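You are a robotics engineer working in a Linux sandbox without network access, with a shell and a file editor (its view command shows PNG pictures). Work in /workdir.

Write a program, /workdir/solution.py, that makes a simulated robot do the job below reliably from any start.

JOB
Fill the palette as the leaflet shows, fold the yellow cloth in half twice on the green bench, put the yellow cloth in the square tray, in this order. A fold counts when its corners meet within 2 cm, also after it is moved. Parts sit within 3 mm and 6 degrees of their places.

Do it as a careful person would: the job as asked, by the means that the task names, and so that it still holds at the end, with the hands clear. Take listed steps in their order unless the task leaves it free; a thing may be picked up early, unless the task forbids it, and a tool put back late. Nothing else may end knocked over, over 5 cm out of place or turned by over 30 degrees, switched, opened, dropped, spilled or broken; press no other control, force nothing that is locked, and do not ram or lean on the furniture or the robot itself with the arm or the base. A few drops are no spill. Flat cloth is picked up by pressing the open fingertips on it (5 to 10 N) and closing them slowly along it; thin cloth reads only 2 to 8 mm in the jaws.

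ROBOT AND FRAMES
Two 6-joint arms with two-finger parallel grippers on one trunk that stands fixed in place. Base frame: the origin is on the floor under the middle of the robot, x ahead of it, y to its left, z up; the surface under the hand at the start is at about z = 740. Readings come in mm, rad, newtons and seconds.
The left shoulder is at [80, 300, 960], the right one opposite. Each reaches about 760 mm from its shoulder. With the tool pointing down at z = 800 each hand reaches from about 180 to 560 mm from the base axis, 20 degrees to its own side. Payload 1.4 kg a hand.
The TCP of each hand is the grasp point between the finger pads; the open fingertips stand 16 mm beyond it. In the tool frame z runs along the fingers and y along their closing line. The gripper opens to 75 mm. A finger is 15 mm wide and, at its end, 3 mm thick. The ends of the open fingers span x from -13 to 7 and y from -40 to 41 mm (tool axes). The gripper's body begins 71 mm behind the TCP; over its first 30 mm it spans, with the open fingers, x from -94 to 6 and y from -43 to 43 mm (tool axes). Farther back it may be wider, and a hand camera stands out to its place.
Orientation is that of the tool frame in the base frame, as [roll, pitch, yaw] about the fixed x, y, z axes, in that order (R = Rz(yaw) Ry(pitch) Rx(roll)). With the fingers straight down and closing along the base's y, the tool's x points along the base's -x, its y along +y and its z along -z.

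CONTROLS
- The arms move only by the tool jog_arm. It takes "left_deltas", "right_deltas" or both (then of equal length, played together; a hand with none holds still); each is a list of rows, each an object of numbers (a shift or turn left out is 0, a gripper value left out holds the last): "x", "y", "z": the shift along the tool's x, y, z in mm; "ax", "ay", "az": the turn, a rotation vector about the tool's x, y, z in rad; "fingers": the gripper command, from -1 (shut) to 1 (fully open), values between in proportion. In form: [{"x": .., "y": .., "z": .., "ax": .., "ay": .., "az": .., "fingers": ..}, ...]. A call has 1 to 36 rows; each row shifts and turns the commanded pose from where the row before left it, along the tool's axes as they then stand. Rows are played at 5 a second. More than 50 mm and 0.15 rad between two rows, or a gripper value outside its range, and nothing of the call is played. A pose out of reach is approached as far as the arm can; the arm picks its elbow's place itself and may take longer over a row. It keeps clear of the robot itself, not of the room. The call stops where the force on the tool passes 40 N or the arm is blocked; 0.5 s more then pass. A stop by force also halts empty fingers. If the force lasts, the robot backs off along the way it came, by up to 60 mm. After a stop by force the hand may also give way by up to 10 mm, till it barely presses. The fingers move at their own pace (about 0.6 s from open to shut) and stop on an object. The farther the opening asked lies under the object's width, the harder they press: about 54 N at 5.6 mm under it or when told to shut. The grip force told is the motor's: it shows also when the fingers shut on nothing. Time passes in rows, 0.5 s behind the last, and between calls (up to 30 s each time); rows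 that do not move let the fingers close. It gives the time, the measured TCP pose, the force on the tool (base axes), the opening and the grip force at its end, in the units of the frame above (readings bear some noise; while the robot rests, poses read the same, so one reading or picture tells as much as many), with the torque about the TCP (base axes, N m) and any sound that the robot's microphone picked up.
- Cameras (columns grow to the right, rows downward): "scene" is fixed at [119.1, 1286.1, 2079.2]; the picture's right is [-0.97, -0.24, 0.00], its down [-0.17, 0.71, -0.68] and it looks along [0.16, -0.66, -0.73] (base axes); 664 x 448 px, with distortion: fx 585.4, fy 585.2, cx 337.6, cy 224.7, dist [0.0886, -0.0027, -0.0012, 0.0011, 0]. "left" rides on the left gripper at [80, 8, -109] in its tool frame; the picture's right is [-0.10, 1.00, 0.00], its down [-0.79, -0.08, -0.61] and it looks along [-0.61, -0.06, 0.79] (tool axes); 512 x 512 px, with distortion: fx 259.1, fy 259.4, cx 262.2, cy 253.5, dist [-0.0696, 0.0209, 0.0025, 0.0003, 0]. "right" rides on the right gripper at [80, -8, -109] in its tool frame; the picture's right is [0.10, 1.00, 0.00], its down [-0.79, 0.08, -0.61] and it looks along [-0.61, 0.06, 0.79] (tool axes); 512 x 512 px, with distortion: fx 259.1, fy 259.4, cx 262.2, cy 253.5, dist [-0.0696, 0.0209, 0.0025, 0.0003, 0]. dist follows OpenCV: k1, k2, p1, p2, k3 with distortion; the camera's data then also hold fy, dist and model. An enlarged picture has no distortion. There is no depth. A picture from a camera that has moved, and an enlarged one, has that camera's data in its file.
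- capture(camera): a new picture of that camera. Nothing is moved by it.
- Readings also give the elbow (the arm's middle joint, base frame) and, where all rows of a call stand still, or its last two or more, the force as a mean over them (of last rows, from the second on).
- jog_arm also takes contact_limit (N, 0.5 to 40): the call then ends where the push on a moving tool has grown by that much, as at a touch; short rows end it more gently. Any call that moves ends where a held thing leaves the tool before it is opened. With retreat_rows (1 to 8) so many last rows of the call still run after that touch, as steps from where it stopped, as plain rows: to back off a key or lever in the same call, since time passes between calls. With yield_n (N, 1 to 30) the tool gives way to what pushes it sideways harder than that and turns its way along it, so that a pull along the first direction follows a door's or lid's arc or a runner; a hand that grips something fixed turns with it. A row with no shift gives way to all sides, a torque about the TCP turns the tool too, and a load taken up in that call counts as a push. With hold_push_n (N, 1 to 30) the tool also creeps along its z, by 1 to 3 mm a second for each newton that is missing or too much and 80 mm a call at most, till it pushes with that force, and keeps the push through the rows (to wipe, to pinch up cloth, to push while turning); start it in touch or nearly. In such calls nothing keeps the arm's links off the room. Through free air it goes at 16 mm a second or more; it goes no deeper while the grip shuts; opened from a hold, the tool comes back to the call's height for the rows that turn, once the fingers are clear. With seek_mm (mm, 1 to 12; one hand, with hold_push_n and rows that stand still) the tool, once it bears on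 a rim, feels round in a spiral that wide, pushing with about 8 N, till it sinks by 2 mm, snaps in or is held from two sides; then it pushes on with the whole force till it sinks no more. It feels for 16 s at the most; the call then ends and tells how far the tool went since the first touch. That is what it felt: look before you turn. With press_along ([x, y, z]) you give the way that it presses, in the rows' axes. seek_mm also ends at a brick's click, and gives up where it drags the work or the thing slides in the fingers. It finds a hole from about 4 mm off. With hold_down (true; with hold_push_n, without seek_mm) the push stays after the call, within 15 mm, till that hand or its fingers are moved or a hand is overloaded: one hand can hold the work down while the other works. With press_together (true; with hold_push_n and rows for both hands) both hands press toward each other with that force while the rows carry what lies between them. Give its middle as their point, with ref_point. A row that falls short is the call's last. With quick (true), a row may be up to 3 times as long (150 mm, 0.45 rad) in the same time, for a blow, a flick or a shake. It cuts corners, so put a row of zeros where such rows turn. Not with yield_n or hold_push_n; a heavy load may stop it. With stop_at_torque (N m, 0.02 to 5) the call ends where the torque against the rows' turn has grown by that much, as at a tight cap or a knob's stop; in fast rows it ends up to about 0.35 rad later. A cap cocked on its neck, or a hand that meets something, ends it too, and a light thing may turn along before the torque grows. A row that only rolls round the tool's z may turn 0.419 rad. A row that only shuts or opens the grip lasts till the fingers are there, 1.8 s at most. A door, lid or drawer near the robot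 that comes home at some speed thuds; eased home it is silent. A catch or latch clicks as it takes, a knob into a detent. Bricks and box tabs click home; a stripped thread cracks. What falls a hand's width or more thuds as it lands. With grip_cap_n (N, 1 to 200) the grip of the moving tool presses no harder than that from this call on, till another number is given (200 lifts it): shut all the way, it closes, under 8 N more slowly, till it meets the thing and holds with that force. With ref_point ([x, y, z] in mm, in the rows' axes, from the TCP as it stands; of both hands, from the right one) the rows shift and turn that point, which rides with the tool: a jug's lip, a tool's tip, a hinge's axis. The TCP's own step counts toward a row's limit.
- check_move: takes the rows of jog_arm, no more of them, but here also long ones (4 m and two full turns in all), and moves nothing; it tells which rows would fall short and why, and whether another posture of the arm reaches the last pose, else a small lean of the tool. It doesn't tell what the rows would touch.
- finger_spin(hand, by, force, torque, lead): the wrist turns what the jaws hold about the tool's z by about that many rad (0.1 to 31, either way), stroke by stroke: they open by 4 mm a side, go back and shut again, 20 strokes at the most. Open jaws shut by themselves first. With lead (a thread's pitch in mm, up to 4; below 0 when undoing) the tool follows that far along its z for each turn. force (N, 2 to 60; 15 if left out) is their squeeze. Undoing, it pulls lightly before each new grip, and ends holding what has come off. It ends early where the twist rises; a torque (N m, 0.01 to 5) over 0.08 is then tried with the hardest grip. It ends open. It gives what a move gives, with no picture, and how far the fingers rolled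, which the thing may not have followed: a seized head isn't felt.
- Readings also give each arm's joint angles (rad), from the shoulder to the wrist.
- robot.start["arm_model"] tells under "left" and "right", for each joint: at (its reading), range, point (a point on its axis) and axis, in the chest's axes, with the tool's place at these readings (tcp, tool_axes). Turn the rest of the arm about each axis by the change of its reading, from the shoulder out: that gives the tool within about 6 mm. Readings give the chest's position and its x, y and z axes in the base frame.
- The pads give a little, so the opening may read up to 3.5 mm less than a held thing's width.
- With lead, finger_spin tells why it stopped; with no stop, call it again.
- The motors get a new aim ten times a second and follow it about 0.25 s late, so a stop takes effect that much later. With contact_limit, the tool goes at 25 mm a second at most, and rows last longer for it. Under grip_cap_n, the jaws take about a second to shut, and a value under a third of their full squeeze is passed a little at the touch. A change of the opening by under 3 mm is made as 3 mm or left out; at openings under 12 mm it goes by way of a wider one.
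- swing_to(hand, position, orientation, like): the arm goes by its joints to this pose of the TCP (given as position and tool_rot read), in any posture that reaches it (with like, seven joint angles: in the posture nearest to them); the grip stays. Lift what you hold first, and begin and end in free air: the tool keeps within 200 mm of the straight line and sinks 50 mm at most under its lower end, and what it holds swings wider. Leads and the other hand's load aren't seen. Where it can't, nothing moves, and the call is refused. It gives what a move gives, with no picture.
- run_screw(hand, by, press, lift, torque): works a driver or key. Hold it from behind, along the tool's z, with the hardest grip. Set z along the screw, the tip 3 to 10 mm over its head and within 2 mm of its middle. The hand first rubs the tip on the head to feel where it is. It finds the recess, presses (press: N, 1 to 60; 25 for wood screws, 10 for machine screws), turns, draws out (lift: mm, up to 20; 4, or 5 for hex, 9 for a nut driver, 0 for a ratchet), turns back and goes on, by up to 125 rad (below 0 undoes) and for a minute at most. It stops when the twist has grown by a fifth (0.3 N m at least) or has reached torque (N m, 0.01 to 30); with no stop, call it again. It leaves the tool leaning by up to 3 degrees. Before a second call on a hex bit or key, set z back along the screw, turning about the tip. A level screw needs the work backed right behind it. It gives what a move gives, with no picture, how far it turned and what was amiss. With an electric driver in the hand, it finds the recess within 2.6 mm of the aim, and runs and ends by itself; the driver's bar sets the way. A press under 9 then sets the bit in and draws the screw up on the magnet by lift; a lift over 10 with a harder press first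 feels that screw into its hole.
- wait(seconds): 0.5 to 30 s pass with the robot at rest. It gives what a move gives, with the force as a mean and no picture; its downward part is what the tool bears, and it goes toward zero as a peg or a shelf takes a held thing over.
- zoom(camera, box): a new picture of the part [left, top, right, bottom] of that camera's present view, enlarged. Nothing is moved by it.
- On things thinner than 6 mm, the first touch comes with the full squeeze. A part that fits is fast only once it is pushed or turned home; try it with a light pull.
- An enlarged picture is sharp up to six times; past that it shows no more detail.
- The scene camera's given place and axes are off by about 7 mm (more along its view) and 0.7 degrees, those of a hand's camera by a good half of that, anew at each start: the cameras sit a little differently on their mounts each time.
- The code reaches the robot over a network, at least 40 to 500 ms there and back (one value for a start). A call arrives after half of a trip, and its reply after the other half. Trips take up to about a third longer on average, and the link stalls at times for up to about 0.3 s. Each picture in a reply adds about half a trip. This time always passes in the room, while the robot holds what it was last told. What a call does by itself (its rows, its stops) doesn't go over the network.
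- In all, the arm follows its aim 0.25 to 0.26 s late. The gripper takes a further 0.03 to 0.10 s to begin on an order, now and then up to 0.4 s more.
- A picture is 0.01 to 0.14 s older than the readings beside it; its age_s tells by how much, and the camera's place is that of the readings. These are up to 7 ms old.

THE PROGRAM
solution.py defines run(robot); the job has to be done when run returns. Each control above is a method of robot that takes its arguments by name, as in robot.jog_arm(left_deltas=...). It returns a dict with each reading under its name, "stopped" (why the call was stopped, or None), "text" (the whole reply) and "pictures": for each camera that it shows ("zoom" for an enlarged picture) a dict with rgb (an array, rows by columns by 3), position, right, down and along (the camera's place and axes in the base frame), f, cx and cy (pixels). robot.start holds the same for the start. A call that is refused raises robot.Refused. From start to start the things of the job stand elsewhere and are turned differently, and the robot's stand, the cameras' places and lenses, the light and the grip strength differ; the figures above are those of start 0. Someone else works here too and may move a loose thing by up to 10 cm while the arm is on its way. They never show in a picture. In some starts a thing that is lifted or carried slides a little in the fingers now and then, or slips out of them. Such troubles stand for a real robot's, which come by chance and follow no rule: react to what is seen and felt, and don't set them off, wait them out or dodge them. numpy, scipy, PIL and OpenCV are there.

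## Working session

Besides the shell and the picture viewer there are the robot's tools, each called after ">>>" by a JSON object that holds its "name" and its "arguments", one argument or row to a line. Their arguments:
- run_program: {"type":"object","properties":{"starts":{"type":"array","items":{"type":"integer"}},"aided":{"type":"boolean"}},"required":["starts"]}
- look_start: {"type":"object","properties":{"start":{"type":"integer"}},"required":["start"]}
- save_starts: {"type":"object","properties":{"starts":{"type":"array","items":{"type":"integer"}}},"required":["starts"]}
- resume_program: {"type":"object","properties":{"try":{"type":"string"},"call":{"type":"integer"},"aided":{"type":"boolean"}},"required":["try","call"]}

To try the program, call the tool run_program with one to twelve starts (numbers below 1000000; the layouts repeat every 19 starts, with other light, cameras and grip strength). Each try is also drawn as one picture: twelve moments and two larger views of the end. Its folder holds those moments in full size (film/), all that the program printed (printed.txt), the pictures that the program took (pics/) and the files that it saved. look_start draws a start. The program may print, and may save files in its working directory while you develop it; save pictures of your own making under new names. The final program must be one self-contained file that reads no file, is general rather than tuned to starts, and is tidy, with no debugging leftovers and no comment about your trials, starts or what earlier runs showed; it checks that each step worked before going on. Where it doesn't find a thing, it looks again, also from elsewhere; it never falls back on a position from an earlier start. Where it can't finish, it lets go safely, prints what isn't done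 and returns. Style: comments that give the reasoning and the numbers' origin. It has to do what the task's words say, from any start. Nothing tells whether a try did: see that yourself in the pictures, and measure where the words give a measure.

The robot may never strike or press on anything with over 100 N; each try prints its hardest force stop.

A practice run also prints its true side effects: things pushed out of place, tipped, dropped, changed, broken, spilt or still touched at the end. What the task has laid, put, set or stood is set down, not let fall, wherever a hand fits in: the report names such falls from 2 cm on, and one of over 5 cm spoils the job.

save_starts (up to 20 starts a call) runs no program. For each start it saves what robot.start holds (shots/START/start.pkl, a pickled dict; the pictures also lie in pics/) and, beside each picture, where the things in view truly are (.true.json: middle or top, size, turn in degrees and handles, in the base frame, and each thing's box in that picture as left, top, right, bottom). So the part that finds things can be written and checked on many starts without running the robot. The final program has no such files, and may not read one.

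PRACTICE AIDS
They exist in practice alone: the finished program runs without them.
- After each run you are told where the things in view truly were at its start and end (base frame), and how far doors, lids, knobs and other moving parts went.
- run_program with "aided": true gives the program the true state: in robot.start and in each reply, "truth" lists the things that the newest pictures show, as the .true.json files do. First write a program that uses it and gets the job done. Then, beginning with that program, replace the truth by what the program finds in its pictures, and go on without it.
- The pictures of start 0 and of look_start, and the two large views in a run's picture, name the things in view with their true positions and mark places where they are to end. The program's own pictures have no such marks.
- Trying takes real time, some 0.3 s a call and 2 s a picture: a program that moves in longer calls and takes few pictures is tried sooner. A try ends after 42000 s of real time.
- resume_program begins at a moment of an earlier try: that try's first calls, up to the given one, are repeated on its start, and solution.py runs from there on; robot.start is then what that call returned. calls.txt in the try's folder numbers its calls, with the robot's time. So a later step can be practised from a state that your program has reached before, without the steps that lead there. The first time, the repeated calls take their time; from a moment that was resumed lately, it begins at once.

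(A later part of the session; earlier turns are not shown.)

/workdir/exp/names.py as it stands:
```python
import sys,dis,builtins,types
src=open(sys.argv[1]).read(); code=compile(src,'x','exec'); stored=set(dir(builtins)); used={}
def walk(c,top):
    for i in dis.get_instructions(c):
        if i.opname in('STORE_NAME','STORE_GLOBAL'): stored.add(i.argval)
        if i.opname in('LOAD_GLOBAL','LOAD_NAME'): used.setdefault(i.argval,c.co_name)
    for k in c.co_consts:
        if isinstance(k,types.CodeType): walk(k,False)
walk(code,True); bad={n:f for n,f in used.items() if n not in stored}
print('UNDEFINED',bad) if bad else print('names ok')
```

```bash
cd /workdir; sed -n 248,482p src/70_fold.py
```

```text
        self.rig.move_both({arm: [self.holding(arm, np.array([x, self.line + arm.side * half, BENCH + up])) for x, up in stations]
                            for arm in self.rig.arms}, step=step, loaded=True, **options)
        if min(arm.width for arm in self.rig.arms) < 0.3:
            raise Disturbed("the cloth slipped out of a hand")

    def hang(self, x):
        """Lifts the cloth clear of the bench and draws its held edge out; gives half the distance between the hands."""
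        rig, holds = self.rig, self.holds.values()
        self.line, self.spot, self.missed = self.place[1] - self.offset(), self.place, []
        # Between two flat corners the edge's length is known, and it needn't be pulled taut.
        most = SIDE / 2 + (3 - np.mean([hold.aside for hold in holds])) * all(hold.end.flat for hold in holds)
        half = np.clip(self.span() / 2 - 8, 80, most)
        middle = np.mean([tips_of(arm.pose) for arm in rig.arms], axis=0)
        rig.move_both({arm: [above(arm, BENCH + 70, arm.pose)] for arm in rig.arms}, step=25)
        self.carry(half, (np.clip(middle[0], 330, 430), 190), (x, SIDE + 5), step=35)
        return self.stretch(half, most, x)

    def stretch(self, half, most, x):
        """Takes the hands apart till the cloth between them is taut, or till half of their distance is `most`."""
        # The joints give about 1.5 mm a newton, so hands that stay 5 mm behind pull with some 3 N.
        while half - self.span() / 2 < 5.5 and half < most:
            step = min(13, most - half)
            half += step
            self.line -= step * (half > SIDE / 2)  # more than a side is drawn out away from the palette
            self.carry(half, (x, SIDE + 5))
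        report('  hang'); note('  half', round(self.span() / 2), round(most), [round(h.aside) for h in self.holds.values()])  #dev
        return min(half, self.span() / 2 + 1)

    # ---- spreading

    def swing(self, half, hem, way, *stations):
        """Swings the hanging cloth down away from the robot (way 1) or toward it, so that it trails out flat behind x = hem."""
        self.carry(half, (hem - way * 30, 310), step=35)
        self.rig.wait(0.5)
        # A hem that touches down steeply or slowly may roll under.
        self.carry(half, *[(hem + way * along, up) for along, up in ((60, 275), *stations)], step=45, quick=True)

    def lay_out(self, half, way):
        """Lays all of the hanging cloth down, and lets go; a far hem is kept within easy reach."""
        hem = self.place[0] - SIDE / 2 if way > 0 else min(self.place[0] + SIDE / 2, 565)
        self.swing(half, hem, way, (190, 150), (250, 65))
        self.carry(half, (hem + way * 280, 30), step=30)
        report('  laid')  #dev
        self.used = [tips_of(arm.pose) for arm in self.rig.arms]
        self.let_go(self.rig.arms)

    def peel(self, arm, length):
        """Draws the held near corner up and outward, till the edge that showed as `length` has unrolled; takes its other corner."""
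        rig, other, start = self.rig, self.rig.other(arm), at_height(tips_of(arm.pose), BENCH)
        out = np.clip(2 * (SIDE - length) - 55, 50, 170)  # a fold rolls half as far as its upper layer goes

        def draw(*stations):
            rig.move(arm, *[arm.within_reach(on_tips(start + [x, arm.side * y, up], hand_down(-arm.side * 1.27, lean)))
                            for x, y, up, lean in stations], step=25)

        draw((10, 0, 70, 0.15))
        for out in (out, min(out + 50, 195)):
            # The last step lets the end of the edge sink back onto the bench.
            draw((35, out, 185, 0.3), (35, out + 40, 115, 0.35))
            guess = at_height(tips_of(arm.pose), BENCH) - [45, arm.side * 200, 0]
            rig.move(other, leaning(other, guess + [50, other.side * 60, 130], 0.0), opening=JAW)
            tips = [tip for tip in tips_in(rig.look(other, guess, 280)) if norm(tip.point - guess) < 110 and tip.inward @ level(arm.side * np.pi / 4) > 0.5]
            report('  peeled'); note('   guess', guess, [(tip.point, round(tip.doubt, 1)) for tip in tips], 'log', len(LOG) - 1); scene_at(rig, guess + [120, 0, 0], 550)  #dev
            tip = min(tips, key=lambda tip: tip.doubt, default=None)
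            # An edge that hangs out in full ends 205 to 235 mm from the hand.
            if tip and (tip.doubt < 1.2 or norm(tip.point - tips_of(arm.pose)) > 205):
                break
        if tip:
            # The holding hand leans away, to make room for the other one.
            rig.move(arm, arm.within_reach(on_tips(tips_of(arm.pose), hand_down(-arm.side * 1.27, 0.6))), step=25)
        if tip is None or not self.take({other: Hold(End(at_height(tip.point, BENCH), tip.inward, 1, tip.doubt < 1.2), arm.side * np.pi / 4)}):
            raise Disturbed("no second corner comes out of the cloth")

    def take_edge(self):
        """If the cloth lies about open, takes its near edge or else its far one by the corners; gives the way to lay it, or None."""
        rig, frame = self.rig, self.cloth.frame()
        if self.cloth.area < 0.58 * SIDE ** 2:
            return None

        def corners_at(*points):
            corners = {arm: self.cloth.corner_near(point, 55) for arm, point in zip(rig.arms, points)}
            corners = {arm: corner for arm, corner in corners.items() if corner and corner.doubt < 3 and self.is_fresh(corner.point)}
            return corners, corners[rig.right].point - corners[rig.left].point if len(corners) == 2 else unit(points[1] - points[0]) * 250

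        def hold(arm, corner, inward, way):
            return Hold(End(corner.point, inward, 1, True, corner.height), way * arm.side * np.pi / 4)

        def take_both(corners, line, way):
            return self.take({arm: hold(arm, corner, level(heading(line) - way * (np.pi / 2 - arm.side * np.pi / 4)), way) for arm, corner in corners.items()})

        (near, line), (far, far_line) = corners_at(frame[3], frame[0]), corners_at(frame[2], frame[1])
        if abs(norm(line) - SIDE) < 20 and take_both(near, line, -1):
            return -1
        # Hung from its far corners, the cloth drops what is turned under at its near ones. The two means take turns.
        self.far_next = not self.far_next
        if self.far_next and norm(far_line) > 255 and take_both(far, far_line, 1):
            return 1
        # One side is rolled under or pleated. The end of that fold looks like a corner, but stands higher and grips thicker.
        for arm in sorted(near, key=lambda arm: near[arm].height + 2 * near[arm].doubt):
            rig.move(rig.other(arm), above(rig.other(arm)), parked(rig.other(arm)))
            if self.take({arm: hold(arm, near[arm], near[arm].inward, -1)}):
                if arm.width < ONE_LAYER:
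                    self.peel(arm, norm(line))
                    return -1
                self.let_go([arm])
        return None

    def spread(self):
        """Hangs the cloth up by two ends. If they are clean corners it is folded, else laid out."""
        self.rounds += 1
        way = self.take_edge() or next((way for holds, way in self.pairs()[:8] if self.take(holds)), None)
        if way is None:
            return self.fetch()
        clean = way < 0 and all(hold.end.flat and arm.width < ONE_LAYER for arm, hold in self.holds.items())
        x = self.hem if clean else self.place[0] - 100 * way
        half = self.hang(x)
        # An edge that falls short of its length has a pleat in one of the grips.
        if clean and half + np.mean([hold.aside for hold in self.holds.values()]) > SIDE / 2 - 10 and self.fold_once(half):
            return
        # Opposite corners are laid more than a side apart, so that they aren't taken together again.
        self.lay_out(self.stretch(half, SIDE / 2 + 14, x), way)

    def take_top(self, arm, near, across, thickest):
        """Pinches the upper layers a little inside the outline, near a place; too many of them are let go again at first."""
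        rig, cloth = self.rig, self.cloth
        depth = depth_inside(cloth.mask, cloth.grid.cell)[cloth.mask]
        for inside, opening, force, most in ((32, 32, 6, thickest), (42, 40, 8, thickest), (27, 32, 5, thickest), (48, 50, 9, JAW)):
            site = min(cloth.points[depth > min(inside, depth.max() - 5)], key=lambda point: norm(point - near))
            site = at_height(site, TRAY_FLOOR if self.out_from_tray(site) < 0 else BENCH)
            T = stance(self.bench, arm, site, across)
            if T is None:
                continue
            rig.move(arm, above(arm, BENCH + 80), above(arm, BENCH + 80, T), opening=opening)
            pinch(rig, arm, T, opening, force)
            rig.play({arm: [above(arm, BENCH + 35, arm.pose)]}, step=12)
            note('  TOP', site, 'w', arm.width, 'held', np.round(sorted(apply(inverse(arm.pose), own()), key=norm)).tolist(), 'log', len(LOG) - 1)  #dev
            if 1.2 < arm.width < most:
                return site
            self.let_go([arm])
        raise Disturbed("the jaws don't catch the cloth")

    def trail(self, arm, *stations):
        """One hand takes the cloth that it holds through stations (place, height over the bench), and lets go of it."""
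        yaw = yaw_of(arm.pose)
        self.rig.move(arm, *[leaning(arm, at_height(place, BENCH + up), yaw) for place, up in stations], step=35)
        self.used, self.missed, self.spot = [], [], self.place
        self.let_go([arm])
        report('   trailed'); scene_at(self.rig, self.place + [-50, 0, 60], 600)  #dev

    def fetch(self):
        """Lifts the cloth out of the tray, or from where two hands can't get at it, and lays it down across its place."""
        rig, place = self.rig, self.place
        arm = rig.left if self.cloth.middle[1] > place[1] - 60 else rig.right
        side = np.array([0, arm.side, 0])
        self.folded = False
        rig.move(rig.other(arm), above(rig.other(arm)), parked(rig.other(arm)))
        site = self.take_top(arm, self.cloth.frame()[3], np.pi / 2, JAW)
        self.trail(arm, (site, 200), (place - side * 50 - [70, 0, 0], 380), (place - [50, 0, 0], 250), (place + side * 120, 30))

    # ---- the first fold

    def sight_hem(self, guesses, reach):
        """The hem's corners ({arm: point}); None if one isn't there."""
        inward = unit(np.subtract(*guesses.values()))
        corners = {arm: self.sight_corner(arm, guess, inward * arm.side, np.cross(inward, UP), reach) for arm, guess in guesses.items()}
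        return None if any(corner is None for corner in corners.values()) else corners

    def over_hem(self, corners, half, *stations, step=20):
        """Both hands take their corners through stations (how far these are short of the hem's corners, height over the bench)."""
        left, right = self.rig.arms
        along = heading(corners[left] - corners[right]) - np.pi / 2
        middle = (corners[left] + corners[right]) / 2
        paths = {arm: [self.holding(arm, at_height(middle, hold.floor) + rot_z(along) @ [short + FLAP, arm.side * half - self.offset() + STAGGER, up], along)
                       for short, up in stations] for arm, hold in self.holds.items()}
        self.rig.move_both(paths, step=step)
        return {arm: path[-1] for arm, path in paths.items()}

    def lay_hem(self, half):
        """Lays the lower half of the hanging cloth away from the robot, and comes back over it; gives the hem's corners or None."""
        arms, hem = self.rig.arms, self.hem
        self.swing(half, hem, 1, (160, 155))
        self.carry(half, (hem + 215, 100), (hem + 185, 112), (hem + 148, 110), step=24)
        report('  back')  #dev
        corners = self.sight_hem({arm: np.array([hem + 5, self.place[1] + arm.side * SIDE / 2, BENCH]) for arm in arms}, 60)
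        if corners is None:
            return None
        line = corners[arms[0]] - corners[arms[1]]
        if abs(norm(line) - SIDE) > 18 or abs(line[0]) > 55:
            note('  bad hem', line)  #dev
            return None
        # Cloth doesn't slide on cloth, so the fold has to roll to its place while the upper half is still in the air.
        self.over_hem(corners, half, (60, 98), (40, 74))
        report('  near')  #dev
        return self.sight_hem(corners, 36) or corners

    def let_unroll(self, poses, way):
        """Lets go of borders with the fingers pointing ahead, so that their loops open before their rims touch down."""
        rig = self.rig
        poses = {arm: pitched(T, -way, 0.6) for arm, T in poses.items()}
        rig.move_both({arm: [T] for arm, T in poses.items()}, step=12)
        rig.settle(poses, 2, 2)
        report('  over'); note('   tips', [tips_of(arm.pose) for arm in rig.arms], 'floor', [round(self.holds[a].floor) for a in rig.arms])  #dev
        # The hind finger stands while the jaws open.
        poses = {arm: shifted(T, T[:3, 1] * np.sign(T[:3, 1] @ way) * 18) for arm, T in poses.items()}
        rig.move_both({arm: [T] for arm, T in poses.items()}, step=18, opening=40)
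        rig.move_both({arm: [shifted(T, -T[:3, 2] * 30), above(arm, BENCH + 65, shifted(T, -T[:3, 2] * 30))] for arm, T in poses.items()}, step=15)

    def fold_once(self, half):
        """Lays the lower half of the hanging cloth on the bench and the upper half onto it; tells whether it could."""
        rig = self.rig
        TAG[0] = 'fold1'  #dev
        for _ in range(2):
            corners = self.lay_hem(half)
            if corners:
                break
            self.carry(half, (self.hem + 140, 200), (self.hem + 20, SIDE + 20), step=35)
            rig.wait(1.0)
        else:
            return False
        way = unit(corners[rig.left] - corners[rig.right])
        far = np.cross(way, UP)
        self.let_unroll(self.over_hem(corners, half, (20, 44), (9, 25), (0, 8), step=14), -far)
        report('DROPPED')  #dev
        self.folded, self.rounds, self.spot = True, 0, at_height([self.hem + 75, self.place[1]], BENCH)
        self.tries[0] += 1
        for arm in rig.arms:
            iron(rig, self.bench, arm, corners[arm] - way * arm.side * 23, -far)
        report('FOLD1')  #dev
        return True

    # ---- checking a fold, and undoing it

    def gap_at(self, arm):
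        """How far apart the corners lie that ought to meet at the folded cloth's near corner on a hand's side.
```

```bash
cd /workdir; cat exp/e42.py; cat exp/dev3.py; cat mk3.sh
```

```text
# plough trials on the stack
LIMIT[:]=[2500,8,2400]
def seen(F,tag):
    F.cloth=see_cloth(F.rig,F.spot); F.spot=F.cloth.middle; TAG[0]=tag; return F.cloth.frame()[3],*F.cloth.axes()
def thick(F,arm,p,way):
    rig=F.rig; T=on_tips(at_height(p,BENCH+2),hand_down(heading(way)-np.pi/2))
    rig.move(arm,above(arm,BENCH+35),above(arm,BENCH+35,T),shifted(T,UP*12),opening=6); rig.play({arm:[shifted(T,-UP*2)]},step=6); rig.play({arm:[bearing(arm,T,-UP*8)]},step=6,loaded=True)
    rig.send({arm:[row(0*UP,0*UP,6)]*5},hold_push_n=9.); z=tips_of(arm.pose)[2]; arm.aim=arm.read_of(bearing(arm,arm.pose,-UP*8)); rig.play({arm:[above(arm,BENCH+35,arm.pose)]},step=12); return round(z-BENCH,1)
def trial(F,arm,guess,way,opening,beyond,step,force,lead=2.):
    global BEYOND
    rig=F.rig; BEYOND=beyond
    rig.move(arm,above(arm,BENCH+45),above(arm,BENCH+45,F.ploughing(arm,guess,way,opening,0)),opening=opening)
    rim=at_height(outermost(rig.look(arm,guess,200),guess,-way,40,8),BENCH); rim=guess+way*((rim-guess)@way)
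    T=F.ploughing(arm,rim,way,opening,0); BEYOND=6.; way=level(yaw_of(T)+np.pi/2); before=own()[IDX]
    T=pitched(T,-way,tilt_for(step,opening))
    rig.move(arm,shifted(T,UP*10),step=20,opening=opening); rig.settle({arm:shifted(T,UP*10)},1.5,3); rig.play({arm:[shifted(T,-UP*2)]},step=6)
    push=way*lead-UP*force*.85; rig.play({arm:[bearing(arm,T,push)]},step=6,loaded=True)
    down,forward,axis=np.array([-UP,way,np.cross(way,UP)])@T[:3,:3]
    def press(widths,turns):
        rows=[row(forward*go/2,axis*turn,width) for width,turn,go in zip(widths,turns,-np.diff(widths,prepend=widths[0]))]
        return rig.send({arm:rows},hold_push_n=force,press_along=down.tolist(),ref_point=TIPS.tolist())
    def tilt(): return np.arcsin(arm.pose[2,1]*np.sign(arm.pose[:3,1]@way))
    def state():
        P=arm.pose; s=np.sign(P[:3,1]@way); f=[apply(P,TIPS+[0,k*s*(arm.width/2+1.5),0]) for k in (-1,1)]
        rig.moved=False; rig.look(arm,tips_of(P),95); d=(own()[IDX]-before)@way
        return 'w%.1f o%.0f/%.1f i%.0f/%.1f L%s'%(arm.width,(f[0]-rim)@way,f[0][2]-BENCH,(f[1]-rim)@way,f[1][2]-BENCH,','.join('%d'%round(v) for v in d))
    press([opening]*4,[0]*4); out=[state()]
    W=np.linspace(opening,0,int(opening/4)+1); n=len(W)
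    for a,b in ((0,n//3),(n//3,2*n//3),(2*n//3,n-1)):
        widths=[W[a],*W[a:b+1]]+[0]*(b==n-1)
        press(widths,np.diff([tilt()]+[tilt_for(step,w) for w in widths])); out.append(state())
    arm.opening,arm.aim=0,arm.read_of(bearing(arm,arm.pose,push))
    rig.play({arm:[above(arm,tips_of(arm.pose)[2]+14,arm.pose)]},step=10); out.append(state())
    STORY.append('\n T o%d b%d s%.1f f%d: '%(opening,beyond,step,force)+' | '.join(out)); F.let_go([arm])
def main(rig,pal):
    F=ready(rig,pal); arm=rig.left
    if not until(F,lambda:F.folded,5): return
    say('fold1'); seen(F,'check1')
    F.fold_again(); say('fold2')
    c,way,far=seen(F,'iron2'); rig.move(rig.right,parked(rig.right))
    iron(rig,F.bench,arm,c-way*3+far*22,way); say('iron')
    seen(F,'stack'); F.gap_at(arm); fr=F.cloth.frame(); way,far=F.cloth.axes(); TAG[0]='thick'
    rig.move(rig.right,parked(rig.right))
    STORY.append('\n thick %s %s'%(thick(F,arm,fr[0]+far*70-way*30,way),thick(F,arm,fr[0]+far*70+way*60,way)))
    V=[(46,14,.5,9),(46,14,3.5,9),(56,14,2.,13)]; k=[10,14,19,2,21,25,28,38,44,47,6,9].index(START) if START>=0 else 0
    for j,off in enumerate((72,118,30)):
        TAG[0]='trial%d'%j; F.rig.robot.capture(camera='scene'); 
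        try: trial(F,arm,fr[0]+far*off,way,*V[(k+j)%3])
        except Disturbed as e: trouble(e); F.put_down()
        if j<2: seen(F,'again'); fr=F.cloth.frame(); way,far=F.cloth.axes(); rig.move(rig.right,parked(rig.right))
    say('end')


# ---- dev helpers
import pickle,time,os,traceback
np.set_printoptions(precision=1,suppress=True,linewidth=200)
LOG=[]; TAG=['']; _D=dict(centre=[0,0,0],yaw=0,tilt=0,own_corners=[[0,0,0]]*4,lies_open=0,top_z=0); TRUTH={k:dict(_D) for k in ('yellow cloth','square tray','china palette','no paint')}; LIMIT=[6000,60,6500]; TROUBLES=[0]; T0=time.time()
class Spy:
    def __init__(s,robot): s.r=robot; s.start=robot.start; s.Refused=robot.Refused; s.time=robot.start.get('time',0); s.note(robot.start); s.last=robot.start
    def note(s,r):
        for t in r.get('truth') or []:
            if 'centre' in t: TRUTH[t['name']]=t
        s.time=r.get('time',s.time); s.last=r
        if 'time' in r: s.reading=r
    def __getattr__(s,n):
        f=getattr(s.r,n)
        def g(**k):
            s.calls=s.__dict__.get('calls',0)+1
            if s.time-s.start.get('time',0)>LIMIT[0] or time.time()-T0>LIMIT[2]: raise KeyboardInterrupt('watchdog time')
            if TROUBLES[0]>LIMIT[1]: raise KeyboardInterrupt('watchdog troubles')
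            r=f(**k); s.note(r)
            if 'time' in r and 'yellow cloth' in TRUTH: print(s.calls,TAG[0],r['time'],r['left_position'],r['right_position'],r['left_gripper_width'],r['right_gripper_width'],r['left_ft_force'][2],r['right_ft_force'][2],TRUTH['yellow cloth']['own_corners'],file=open('trace.txt','a'))
            odd=[x for x in r if len(x)>22 and 'joint' not in x and 'times' not in x]
            if odd or r.get('stopped'): note('  call',s.calls,n,r.get('stopped'),[(x,r[x]) for x in odd])
            return r
        return g
_look=Rig.look
def look(self,arm,*a):
    v=_look(self,arm,*a)
    LOG.append(dict(cam=arm.name,tag=TAG[0],pic=dict(rgb=v.rgb,f=v.focal[0],fy=v.focal[1],cx=v.centre[0],cy=v.centre[1],dist=v.dist),read=v.read,width=v.width,errors=arm.errors.copy(),given=arm.given_mount,wb=arm.white_balance,
        truth={k:dict(t) for k,t in TRUTH.items()},time=self.robot.time,call=self.robot.__dict__.get('calls',0),poses={a.name:a.pose for a in self.arms},widths={a.name:a.width for a in self.arms}))
    v.index=len(LOG)-1
    return v
Rig.look=look
class Jpg:
    def __init__(s,a): s.b=cv2.imencode('.jpg',np.ascontiguousarray(a),[cv2.IMWRITE_JPEG_QUALITY,93,cv2.IMWRITE_JPEG_SAMPLING_FACTOR,cv2.IMWRITE_JPEG_SAMPLING_FACTOR_444])[1]
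    def __reduce__(s): return cv2.imdecode,(s.b,1)
def save(**k): pickle.dump([dict(l,pic=dict(l['pic'],rgb=Jpg(l['pic']['rgb']))) for l in LOG],open('log.pkl','wb')); pickle.dump(k,open('state.pkl','wb'))
def true_pose(name):
    t=TRUTH[name]; return pose(t['centre'],rot_z(t['yaw']*DEG))
START=int(os.path.basename(os.getcwd()).split('start')[-1].split('_')[0]) if 'start' in os.path.basename(os.getcwd()) else -1
def scene(rig,box=None,tag=None):
    p=(rig.robot.capture(camera='scene')['pictures']['scene'] if box is None else rig.robot.zoom(camera='scene',box=box)['pictures']['zoom'])
    LOG.append(dict(cam='scene',tag=tag or TAG[0],pic=p,truth={k:dict(t) for k,t in TRUTH.items()},time=rig.robot.time,call=rig.robot.calls))
def scene_at(rig,p,size=500,tag=None):
    c=rig.robot.start['pictures']['scene']
    q=apply(inverse(camera_pose(c)),p); u=q[:2]/q[2]*c['f']+[c['cx'],c['cy']]; h=size/2/q[2]*c['f']
    u=np.clip(u,h,[664-h,448-h]); scene(rig,[int(u[0]-h),int(u[1]-h),int(u[0]+h),int(u[1]+h)],tag)
def own(): return np.array(TRUTH['yellow cloth']['own_corners'])
STATE={}
def note(*a):
    TROUBLES[0]+=str(a[0]).startswith('TROUBLE'); print(*a,file=open('notes.txt','a'))
def pan_errs(pans):
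    o=[]
    for p in pans:
        tn=min([k for k in TRUTH if 'paint' in k],key=lambda k:norm(p.middle-TRUTH[k]['centre'])); u=TRUTH[tn]
        o.append(f"{p.hue}/{tn.split()[0]} {p.middle-u['centre']} {np.arccos(p.pose[2,2])/DEG:.0f}/{u['tilt']} {p.shade:.2f}")
    return o
def report(tag):
    C=own(); t=TRUTH['yellow cloth']; D=sorted(norm(C[i]-C[j]) for i in range(4) for j in range(i))
    note(tag,C.astype(int).tolist(),'d',np.round(D).astype(int),t['lies_open'],t['top_z'])
    return D
IDX=[0,1,2,3]
_report=report
def report(tag):
    C=own()
    if tag=='  back':
        o=np.argsort(C[:,2]); h,t=sorted(o[:2],key=lambda i:-C[i,1]),sorted(o[2:],key=lambda i:-C[i,1]); IDX[:]=[h[0],t[0],t[1],h[1]]
    if not IDX or TAG[0].startswith('round'): return _report(tag)
    C=C[IDX]; t=TRUTH['yellow cloth']; D=sorted(norm(C[i]-C[j]) for i in range(4) for j in range(i)); I=lambda v:np.round(v).astype(int).tolist()
    if D[-1]>200: note(tag,'L1',I(C[0]),'2-1',I(C[1]-C[0]),'| L4',I(C[3]),'3-4',I(C[2]-C[3]),'d',I([norm(C[1]-C[0]),norm(C[2]-C[3])]),'top',t['top_z'],'log',len(LOG))
    else: note(tag,'L1',I(C[0]),'2',I(C[1]-C[0]),'3',I(C[2]-C[0]),'4',I(C[3]-C[0]),'max',I(D[-1]),'top',t['top_z'],'log',len(LOG))
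    return D
def trouble(e): note('TROUBLE',e,[(f.name,f.lineno) for f in traceback.extract_tb(e.__traceback__)][1:])
def DEV_HELD(arm): return apply(inverse(arm.pose),own()[IDX][2:]).round().astype(int).tolist()

STORY=[]
def gaps_true():
    C=own(); return sorted(norm(C[i]-C[j]) for i in range(4) for j in range(i))
def DEV_GAP(gaps):
    D=gaps_true(); report('   true'); STORY.append('%s[%s|%d]'%(TAG[0][:2],'/'.join('%.0f'%g for g in gaps),D[-1] if D[-1]<150 else D[1]))
def DEV_SEEN(F):
    c=F.cloth; f=c.frame(); TAG[0]='round' if not F.folded else 'look'; report('SEEN'); TAG[0]='look'
    note('  area %.2f'%(c.area/SIDE**2),c.whole,norm(f-np.roll(f,1,0)),'call',F.rig.robot.calls,'log',len(LOG),'t',F.rig.robot.time,'real',round(time.time()-T0))
    for k in c.corners: note('    ',k.point[:2],'h %.0f doubt %.1f true %.0f'%(k.height,k.doubt,norm(own()[:,:2]-k.point[:2]).min()))
def _mark(cls,name,letter):
    f=getattr(cls,name)
    def g(*a,**k):
        STORY.append(letter)
        try: return f(*a,**k)
        except Disturbed: STORY.append('!'); raise
    setattr(cls,name,g)
for _n,_l in (('spread','s'),('fetch','fetch'),('open_up','open'),('fold_once','F1'),('fold_again','F2'),('put_in_tray','T')): _mark(Folder,_n,_l)
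_plan=Folder.plan_room
def _plan_room(F): STORY.append('pans(t%d,r%d,tr%d)'%(F.rig.robot.time,time.time()-T0,TROUBLES[0])); _plan(F)
Folder.plan_room=_plan_room
def setup(robot,fresh=False):
    "rig with the calibration cached for this start"
    robot=Spy(robot); f=f'/workdir/cal/{START}.pkl'
    if os.path.exists(f) and not fresh:
        c=pickle.load(open(f,'rb'))
        if 'left' not in robot.start.get('pictures',{}) or 'right' not in robot.start['pictures']:
            robot.start=dict(robot.wait(seconds=.5)); robot.start['pictures']={n:dict(p,rgb=np.zeros((512,512,3),'u1')) for n,p in c['pics'].items()}
        rig=Rig(robot)
        for a in rig.arms: a.given_mount=c[a.name]['given']; a.set_errors(c[a.name]['errors']); a.white_balance=c[a.name]['wb']
        return rig,c['pal']
    rig=Rig(robot); TAG[0]='cal'; pal=calibrate(rig)
    pics={n:{k:v for k,v in robot.start['pictures'][n].items() if k!='rgb'} for n in ('left','right')}
    c={a.name:dict(given=a.given_mount,errors=a.errors,wb=a.white_balance) for a in rig.arms}|dict(pal=pal,pics=pics)
    pickle.dump(c,open('cal.pkl','wb'))
    try: pickle.dump(c,open(f,'wb'))
    except Exception as e: print('cannot cache',e)
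    return rig,pal
def dev_clear(F):
    "carries pans that lie in the cloth's place onto the palette"
    rig=F.rig; a=rig.left; k=0
    for n,t in list(TRUTH.items()):
        if 'paint pan' not in n or t['centre'][1]>F.place[1]+SIDE/2+32 or F.bench.grid.sample(F.bench.to_cloth,np.array([t['centre']]))[0]<1 or t['centre'][1]>F.palette[1,3]-112 and t['centre'][1]>F.place[1]+SIDE/2+20: continue
        p=np.array(t['centre'],float); T=stance(F.bench,a,at_height(p,max(744,t['foot_top_z'][1]-12)),t['yaw']*DEG)
        if T is None: continue
        rig.move(a,above(a,BENCH+70),above(a,BENCH+70,T),shifted(T,UP*25),opening=42); rig.play({a:[T]},step=15); rig.fingers([a],0)
        rig.play({a:[above(a,BENCH+70),leaning(a,apply(F.palette,[-60+45*(k%3),25-50*(k//3),0])*[1,1,0]+UP*(BENCH+70),0),leaning(a,apply(F.palette,[-60+45*(k%3),25-50*(k//3),0])*[1,1,0]+UP*(BENCH+24),0)]}); rig.fingers([a],45); k+=1
    rig.move(a,above(a)); note('cleared',k)

RNG=np.random.default_rng(START+1000*int(os.path.basename(os.getcwd())[:3]) if START>=0 else 0)
def say(tag):
    "true corner offsets into the story"
    C=own()[IDX]; I=lambda v:','.join('%d'%round(x) for x in v); D=gaps_true(); report(tag)
    STORY.append('\n %s '%tag+('%s | %s'%(I(C[1]-C[0]),I(C[2]-C[3])) if D[-1]>150 else '%s | %s | %s = %d'%(I(C[1]-C[0]),I(C[2]-C[0]),I(C[3]-C[0]),D[-1])))
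def ready(rig,pal):
    F=Folder(rig,pal); F.plan_room(); dev_clear(F); end=apply(pal,PALETTE_CORNERS)[:,1].min(); by=RIGHTMOST+SIDE/2+ROOM+4-end
    if by>9:
        G=Filler(rig,pal); G.bench=F.bench
        def chk(): 
            rig.move(rig.left,above(rig.left)); rig.robot.capture(camera='scene'); t=TRUTH['china palette']; t=t if t['centre'][0] else dict(centre=pal[:3,3]+[0,by,0],yaw=heading(pal[:3,0])/DEG); d=wrap(2*(t['yaw']*DEG-heading(pal[:3,0])))/2
            G.palette=pose(at_height(t['centre'],PALETTE_TOP),rot_z(d)@pal[:3,:3])
        G.check_palette=chk; G.slide_palette(pal[1,3]+by); F.palette=G.palette; F.plan_room()
    F.move_tray(F.tray_aside,22,.14); return F
def until(F,done,rounds):
    for _ in range(rounds):
        if done(): return True
        try: F.advance(False)
        except Disturbed as e: trouble(e); F.put_down()
    return done()
def run(robot):
    rig=None
    try:
        rig,pal=setup(robot); main(rig,pal)
    except (Exception,KeyboardInterrupt) as e:
        tb=traceback.extract_tb(e.__traceback__); print('EXC',repr(e)[:150],[(f.name,f.lineno) for f in tb][1:])
    finally:
        print(' '.join(STORY),'| real',round(time.time()-T0),file=open('story.txt','w')); save()
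#!/bin/sh
# dev build of an experiment on the cloth
cd /workdir; cat src/[1-8]*.py exp/dev3.py "$@" > solution.py; python3 exp/names.py solution.py
```

```bash
cd /workdir; cat src/10_base.py
```

```text
import cv2
import numpy as np
from scipy import ndimage
from scipy.optimize import least_squares
from scipy.spatial.transform import Rotation

# Lengths are in mm and angles in rad. A pose is a 4 x 4 matrix in the base frame.
DEG = np.pi / 180
UP = np.array([0.0, 0.0, 1.0])
BENCH = 740.0  # height of the bench top; the calibration takes it as its datum


class GiveUp(Exception):
    """A step can't be done."""


class Disturbed(Exception):
    """A move didn't run as planned; the step has to look again and start over."""


# ------------------------------------------------------------------ geometry

def rot_x(a):
    c, s = np.cos(a), np.sin(a)
    return np.array([[1, 0, 0], [0, c, -s], [0, s, c]])


def rot_y(a):
    c, s = np.cos(a), np.sin(a)
    return np.array([[c, 0, s], [0, 1, 0], [-s, 0, c]])


def rot_z(a):
    c, s = np.cos(a), np.sin(a)
    return np.array([[c, -s, 0], [s, c, 0], [0, 0, 1]])


def rot(vector):
    return cv2.Rodrigues(np.array(vector, float))[0]


def rot_vector(R):
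    return Rotation.from_matrix(R).as_rotvec()


def pose(p=(0, 0, 0), R=np.eye(3)):
    T = np.eye(4)
    T[:3, :3], T[:3, 3] = R, p
    return T


def inverse(T):
    return pose(-T[:3, :3].T @ T[:3, 3], T[:3, :3].T)


def apply(T, points):
    return np.asarray(points, float) @ T[:3, :3].T + T[:3, 3]


def shifted(T, by):
    return pose(T[:3, 3] + by, T[:3, :3])


def norm(v):
    return np.linalg.norm(v, axis=-1)


def unit(v):
    v = np.asarray(v, float)
    return v / np.maximum(norm(v), 1e-9)[..., None]


def heading(v):
    return np.arctan2(v[1], v[0])


def level(angle):
    """The level unit vector with that heading."""
    return np.array([np.cos(angle), np.sin(angle), 0.0])


def wrap(angle):
    return (angle + np.pi) % (2 * np.pi) - np.pi


def at_height(xy, z):
    return np.array([xy[0], xy[1], z], float)


def hand_down(yaw, lean=0.0, toward=None):
    """Fingers down with the camera looking along `yaw`, then leant so that they point `toward` a heading."""
    toward = yaw if toward is None else toward
    return rot_z(toward) @ rot_y(-lean) @ rot_z(yaw - toward) @ rot_y(np.pi)


# ------------------------------------------------------------------ the arms

# Link lengths of robot.start["arm_model"], brought to zero angles. Joints: base yaw, three
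# parallel pitches, wrist yaw, roll. The left arm is the mirror image of the right one.
UPPER_ARM, FOREARM, WRIST, SHOULDER_OUT = 264.0, np.array([-60.0, 0, 245.0]), 74.0, 20.0
WRIST_TO_TCP = np.array([44.0, 0, 166.3])
# The joints' ranges. The arm is straight at an elbow angle of 0.24 rad; near that it jitters and may flip.
JOINT_LOW = np.array([-2.5, -1.53, 0.45, -1.53, -1.53, -2.05])
JOINT_HIGH = np.array([2.5, 2.05, 3.05, 1.53, 1.53, 2.05])
ROW_MM, ROW_RAD, CALL_ROWS = 45.0, 0.135, 36  # just inside the limits of jog_arm
ROW_JOINT = 0.16  # what a joint follows in one row without falling behind
STIFFNESS = np.array([80, 80, 80, 10, 10, 10.0])  # N m/rad, from the torque that is read for a joint's lag
JAW = 75.0
# What the calibration expects of an arm (see Arm.set_errors), and the spread about it.
USUAL_ERRORS = np.r_[np.zeros(6), np.array([0.3, 0.1, 0.9]) * DEG, np.zeros(9)]
ERROR_SPREAD = np.r_[np.array([0.7, 0.6, 0.6, 2.0, 2.0, 3.0, 0.3, 0.3, 0.3]) * DEG,
                     np.full(3, 4.0), np.full(3, 0.4 * DEG), np.full(3, 4.0)]


def hand_points(opening):
    """Outermost points of a hand (tool axes): four of the fingertips, then finger roots, camera and wrist motors."""
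    tip, root = opening / 2 + 2.5, max(43, opening / 2 + 30)
    return np.array([[x, side * y, z] for x, y, z in
                     [(6, tip, 16), (-4, tip, 16), (10, root, -68), (-94, root, -68), (98, 22, -95), (98, 22, -130),
                      (-95, 45, -170), (5, 45, -170), (-95, 45, -280), (5, 45, -280)] for side in (-1, 1)], float)


class Arm:
    """Kinematics of one arm, and the map between the poses that are read and the true ones."""

    def __init__(self, name, start):
        self.name = name
        self.side = 1 if name == "left" else -1
        self.base = np.array([60.0, 300.0 * self.side, 960.0])
        self.update(start)
        self.aim = self.read                # the commanded pose, in the terms of the readings
        self.opening = self.width           # the commanded opening
        self.given_mount = inverse(self.read) @ camera_pose(start["pictures"][name])
        self.white_balance = np.ones(3, np.float32)
        self.set_errors(USUAL_ERRORS)
        self.lens = View(start["pictures"][name], self)

    def update(self, reply):
        turn = Rotation.from_euler("xyz", reply[self.name + "_tool_rot"]).as_matrix()
        self.read = pose(reply[self.name + "_position"], turn)
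        self.width = reply[self.name + "_gripper_width"]
        self.force = np.array(reply[self.name + "_ft_force"])

    def set_errors(self, errors):
        """Six joint zero errors, three sags, the camera's shift and turn, and the TCP's error amid its work space."""
        self.errors = errors
        middle = self.joints(pose(self.base + [330, 0, -160], hand_down(0)))
        self.offset = errors[15:18] + (self.forward(middle) - self.forward(middle + self.bend(middle)))[:3, 3]
        self.mount = pose(self.given_mount[:3, 3] + errors[9:12], rot(errors[12:15]) @ self.given_mount[:3, :3])

    def bend(self, q):
        """How far the links stand from their motors: a zero error, and a sag that grows with the lever."""
        upper, fore, hand = np.sin(q[1]), np.sin(q[1] + q[2] - 0.24), np.sin(q[1] + q[2] + q[3])
        levers = [0, upper + 0.6 * fore + 0.2 * hand - 0.8, fore + 0.3 * hand - 0.9, hand, 0, 0]
        return self.errors[:6] + np.r_[0, self.errors[6:9], 0, 0] * levers

    def forward(self, q):
        pitch = np.cumsum(q[1:4])
        wrist = (rot_y(pitch[0]) @ UP * UPPER_ARM + rot_y(pitch[1]) @ FOREARM
                 + rot_y(pitch[2]) @ UP * WRIST + [SHOULDER_OUT, 0, 0])
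        R = rot_z(q[0]) @ rot_y(pitch[2]) @ rot_x(q[4]) @ rot_z(q[5])
        return pose(self.base + rot_z(q[0]) @ wrist + R @ WRIST_TO_TCP, R)

    def joints(self, T):
        """The elbow-up joint angles of a pose; too far away, they are those of the straight arm."""
        wrist = T[:3, 3] - T[:3, :3] @ WRIST_TO_TCP - self.base
        yaw = heading(wrist)
        M = rot_z(-yaw) @ T[:3, :3]
        pitch = np.arctan2(M[0, 2], M[2, 2]) % (2 * np.pi)
        out = norm(wrist[:2]) - SHOULDER_OUT - WRIST * np.sin(pitch)
        up = wrist[2] - WRIST * np.cos(pitch)
        fore = norm(FOREARM)
        bow = np.arccos(np.clip((out ** 2 + up ** 2 - UPPER_ARM ** 2 - fore ** 2) / (2 * UPPER_ARM * fore), -1, 1))
        shoulder = np.arctan2(out, up) - np.arctan2(fore * np.sin(bow), UPPER_ARM + fore * np.cos(bow))
        elbow = bow + np.arctan2(-FOREARM[0], FOREARM[2])
        return np.array([yaw, shoulder, elbow, pitch - shoulder - elbow,
                         -np.arcsin(np.clip(M[1, 2], -1, 1)), np.arctan2(M[1, 0], M[1, 1])])

    def true_of(self, read):
        q = self.joints(read)
        return shifted(self.forward(q + self.bend(q)), self.offset)

    def motors_for(self, T):
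        q = self.joints(shifted(T, -self.offset))
        return q - self.bend(q - self.bend(q))

    def read_of(self, T):
        return self.forward(self.motors_for(T))

    def slack(self, T):
        """How far (rad) the nearest joint is from its end at a true pose; below 0 it is out of reach."""
        q = self.joints(shifted(T, -self.offset))
        both = np.array([q, q - self.bend(q)])  # the links have their stops, the motors their ranges
        # Near the straight arm, the elbow turns about three times as fast as the other joints.
        return min((both - JOINT_LOW).min(), (JOINT_HIGH - both).min(), (q[2] - JOINT_LOW[2]) / 3)

    def within_reach(self, T):
        """A waypoint in free air, or the nearest that the joints allow."""
        if self.slack(T) > 0.02:
            return T
        q = np.clip(self.joints(shifted(T, -self.offset)), JOINT_LOW + 0.12, JOINT_HIGH - 0.12)
        return shifted(self.forward(q), self.offset)

    @property
    def pose(self):
        return self.true_of(self.read)

    @property
    def goal(self):
        """The true pose that the present command stands for."""
        return self.true_of(self.aim)

    def between(self, start, q_end, share):
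        """A straight line for the TCP, with the turn of a move by joints, which never winds the wrist up."""
        q_start = self.joints(start)
        by_joints = self.forward(q_start + share * (q_end - q_start))
        straight = pose((1 - share) * start[:3, 3] + share * self.forward(q_end)[:3, 3], by_joints[:3, :3])
        for part in np.linspace(1, 0, 11):
            T = shifted(by_joints, part * (straight[:3, 3] - by_joints[:3, 3]))
            q = self.joints(T)
            if np.all(q > JOINT_LOW) and np.all(q < JOINT_HIGH):
                break
        return T


class Rig:
    """The robot: moves in true poses, and pictures with true camera poses."""

    def __init__(self, robot):
        self.robot = robot
        self.left, self.right = Arm("left", robot.start), Arm("right", robot.start)
        self.arms = (self.left, self.right)
        self.moved = False

    def other(self, arm):
        return self.right if arm is self.left else self.left

    def take(self, reply):
        for arm in self.arms:
            arm.update(reply)
        return reply

    def wait(self, seconds=0.5):
        self.take(self.robot.wait(seconds=seconds))

    def rest(self):
        """Waits till the hands stand still. Once they were seen to swing, one calm reading may be chance."""
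        needed = int(self.moved)
        for _ in range(12):
            if needed == 0:
                break
            before = [arm.read for arm in self.arms]
            self.wait()
            gone = max(norm(arm.read[:3, 3] - T[:3, 3]) for arm, T in zip(self.arms, before))
            needed = needed - 1 if gone < 0.5 else 1 + (gone > 1.5)
        self.moved = False

    def send(self, rows, **options):
        """Plays rows ({arm: list}); gives why they were stopped, or None."""
        self.moved = True
        for first in range(0, len(next(iter(rows.values()))), CALL_ROWS):
            deltas = {arm.name + "_deltas": part[first:first + CALL_ROWS] for arm, part in rows.items()}
            reply = self.take(self.robot.jog_arm(**deltas, **options))
            if reply["stopped"] or "out of reach" in reply["text"]:
                return reply["stopped"] or "the hand fell short"
        return None

    def play(self, paths, step=ROW_MM, opening=None, loaded=False, **options):
        """Moves the arms together through true poses ({arm: [poses]}), `step` mm a row at most.

        `opening` holds for the whole move, or is a list with one for each pose. `loaded` tells
        that the hands are meant to end held back by something.
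        """
        aims, openings = {arm: [arm.aim] for arm in paths}, []
        for index, ends in enumerate(zip(*paths.values())):
            if any(arm.slack(T) < 0 for arm, T in zip(paths, ends)):
                raise Disturbed("a pose is out of reach")
            goals = [arm.motors_for(T) for arm, T in zip(paths, ends)]
            count = 1
            while True:
                legs = [[aims[arm][-1]] + [arm.between(aims[arm][-1], q, (i + 1) / count) for i in range(count)]
                        for arm, q in zip(paths, goals)]
                steps = [inverse(a) @ b for leg in legs for a, b in zip(leg, leg[1:])]
                turns = [np.abs(np.diff([arm.joints(T) for T in leg], axis=0)).max() for arm, leg in zip(paths, legs)]
                excess = max(max(norm(d[:3, 3]) / step, norm(rot_vector(d[:3, :3])) / ROW_RAD) for d in steps)
                excess = max(excess, min(max(turns) / ROW_JOINT, 30 / count)) / (3 if options.get("quick") else 1)
                if excess <= 1:
                    break
                count = int(np.ceil(count * excess))
            for arm, leg in zip(paths, legs):
                aims[arm] += leg[1:]
            openings += [opening[index] if np.ndim(opening) else opening] * count
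        rows = {arm: [] for arm in aims}
        for arm, chain in aims.items():
            for a, b, width in zip(chain, chain[1:], openings):
                arm.opening, d = arm.opening if width is None else width, inverse(a) @ b
                rows[arm].append(row(d[:3, 3], rot_vector(d[:3, :3]), arm.opening))
        stopped = self.send(rows, **options)
        for arm, chain in aims.items():
            # The robot doesn't tell its command, and shifts it at stops and after pressing. In free
            # air the tool rests within 5 mm of it, so the readings draw the belief back.
            miss = inverse(chain[-1]) @ arm.read
            share = 1.0 if stopped else 0.0 if loaded else 1.0 if norm(miss[:3, 3]) > 7 else 0.4
            arm.aim = chain[-1] @ pose(share * miss[:3, 3], rot(share * rot_vector(miss[:3, :3])))
        return stopped

    def move_both(self, paths, **options):
        stopped = self.play(paths, **options)
        if stopped:
            raise Disturbed(stopped)

    def move(self, arm, *path, **options):
        self.move_both({arm: list(path)}, **options)

    def settle(self, goals, within=1.5, tries=4):
        """Takes out what the joints' friction leaves between the hands and their poses ({arm: pose})."""
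        for _ in range(tries):
            off = {arm: [T] for arm, T in goals.items() if norm(T[:3, 3] - arm.pose[:3, 3]) > within}
            if not off:
                return
            for arm in off:
                arm.aim = arm.read
            self.move_both(off)

    def fingers(self, arms, opening, rows=1, **options):
        """Brings the jaws to an opening, evenly over so many rows."""
        steps = {arm: [{"fingers": finger_command(w)} for w in np.linspace(arm.opening, opening, rows + 1)[1:]] for arm in arms}
        for arm in arms:
            arm.opening = opening
        return self.send(steps, **options)

    def look(self, arm, point=None, span=None):
        """A picture of a hand's camera; with a point, enlarged so that it is `span` mm wide there."""
        self.rest()  # a picture is older than the pose that comes with it
        if point is None:
            picture = self.robot.capture(camera=arm.name)["pictures"][arm.name]
        else:
            local = apply(inverse(arm.pose @ arm.mount), point)
            half = np.clip(span / 2 * arm.lens.focal[0] / norm(local), 43, 255)
            middle = np.clip(arm.lens.pixels(local), half, 512 - half)
            box = [int(v) for v in (*(middle - half), *(middle + half))]
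            picture = self.robot.zoom(camera=arm.name, box=box)["pictures"]["zoom"]
        arm.read = camera_pose(picture) @ inverse(arm.given_mount)
        return View(picture, arm)


def finger_command(opening):
    return float(np.clip(2 * opening / JAW - 1, -1, 1))


def row(shift, turn, opening):
    return dict(zip(("x", "y", "z", "ax", "ay", "az", "fingers"), map(float, [*shift, *turn, finger_command(opening)])))


def camera_pose(picture):
    axes = np.column_stack([picture["right"], picture["down"], picture["along"]])
    return pose(picture["position"], Rotation.from_matrix(axes).as_matrix())
```

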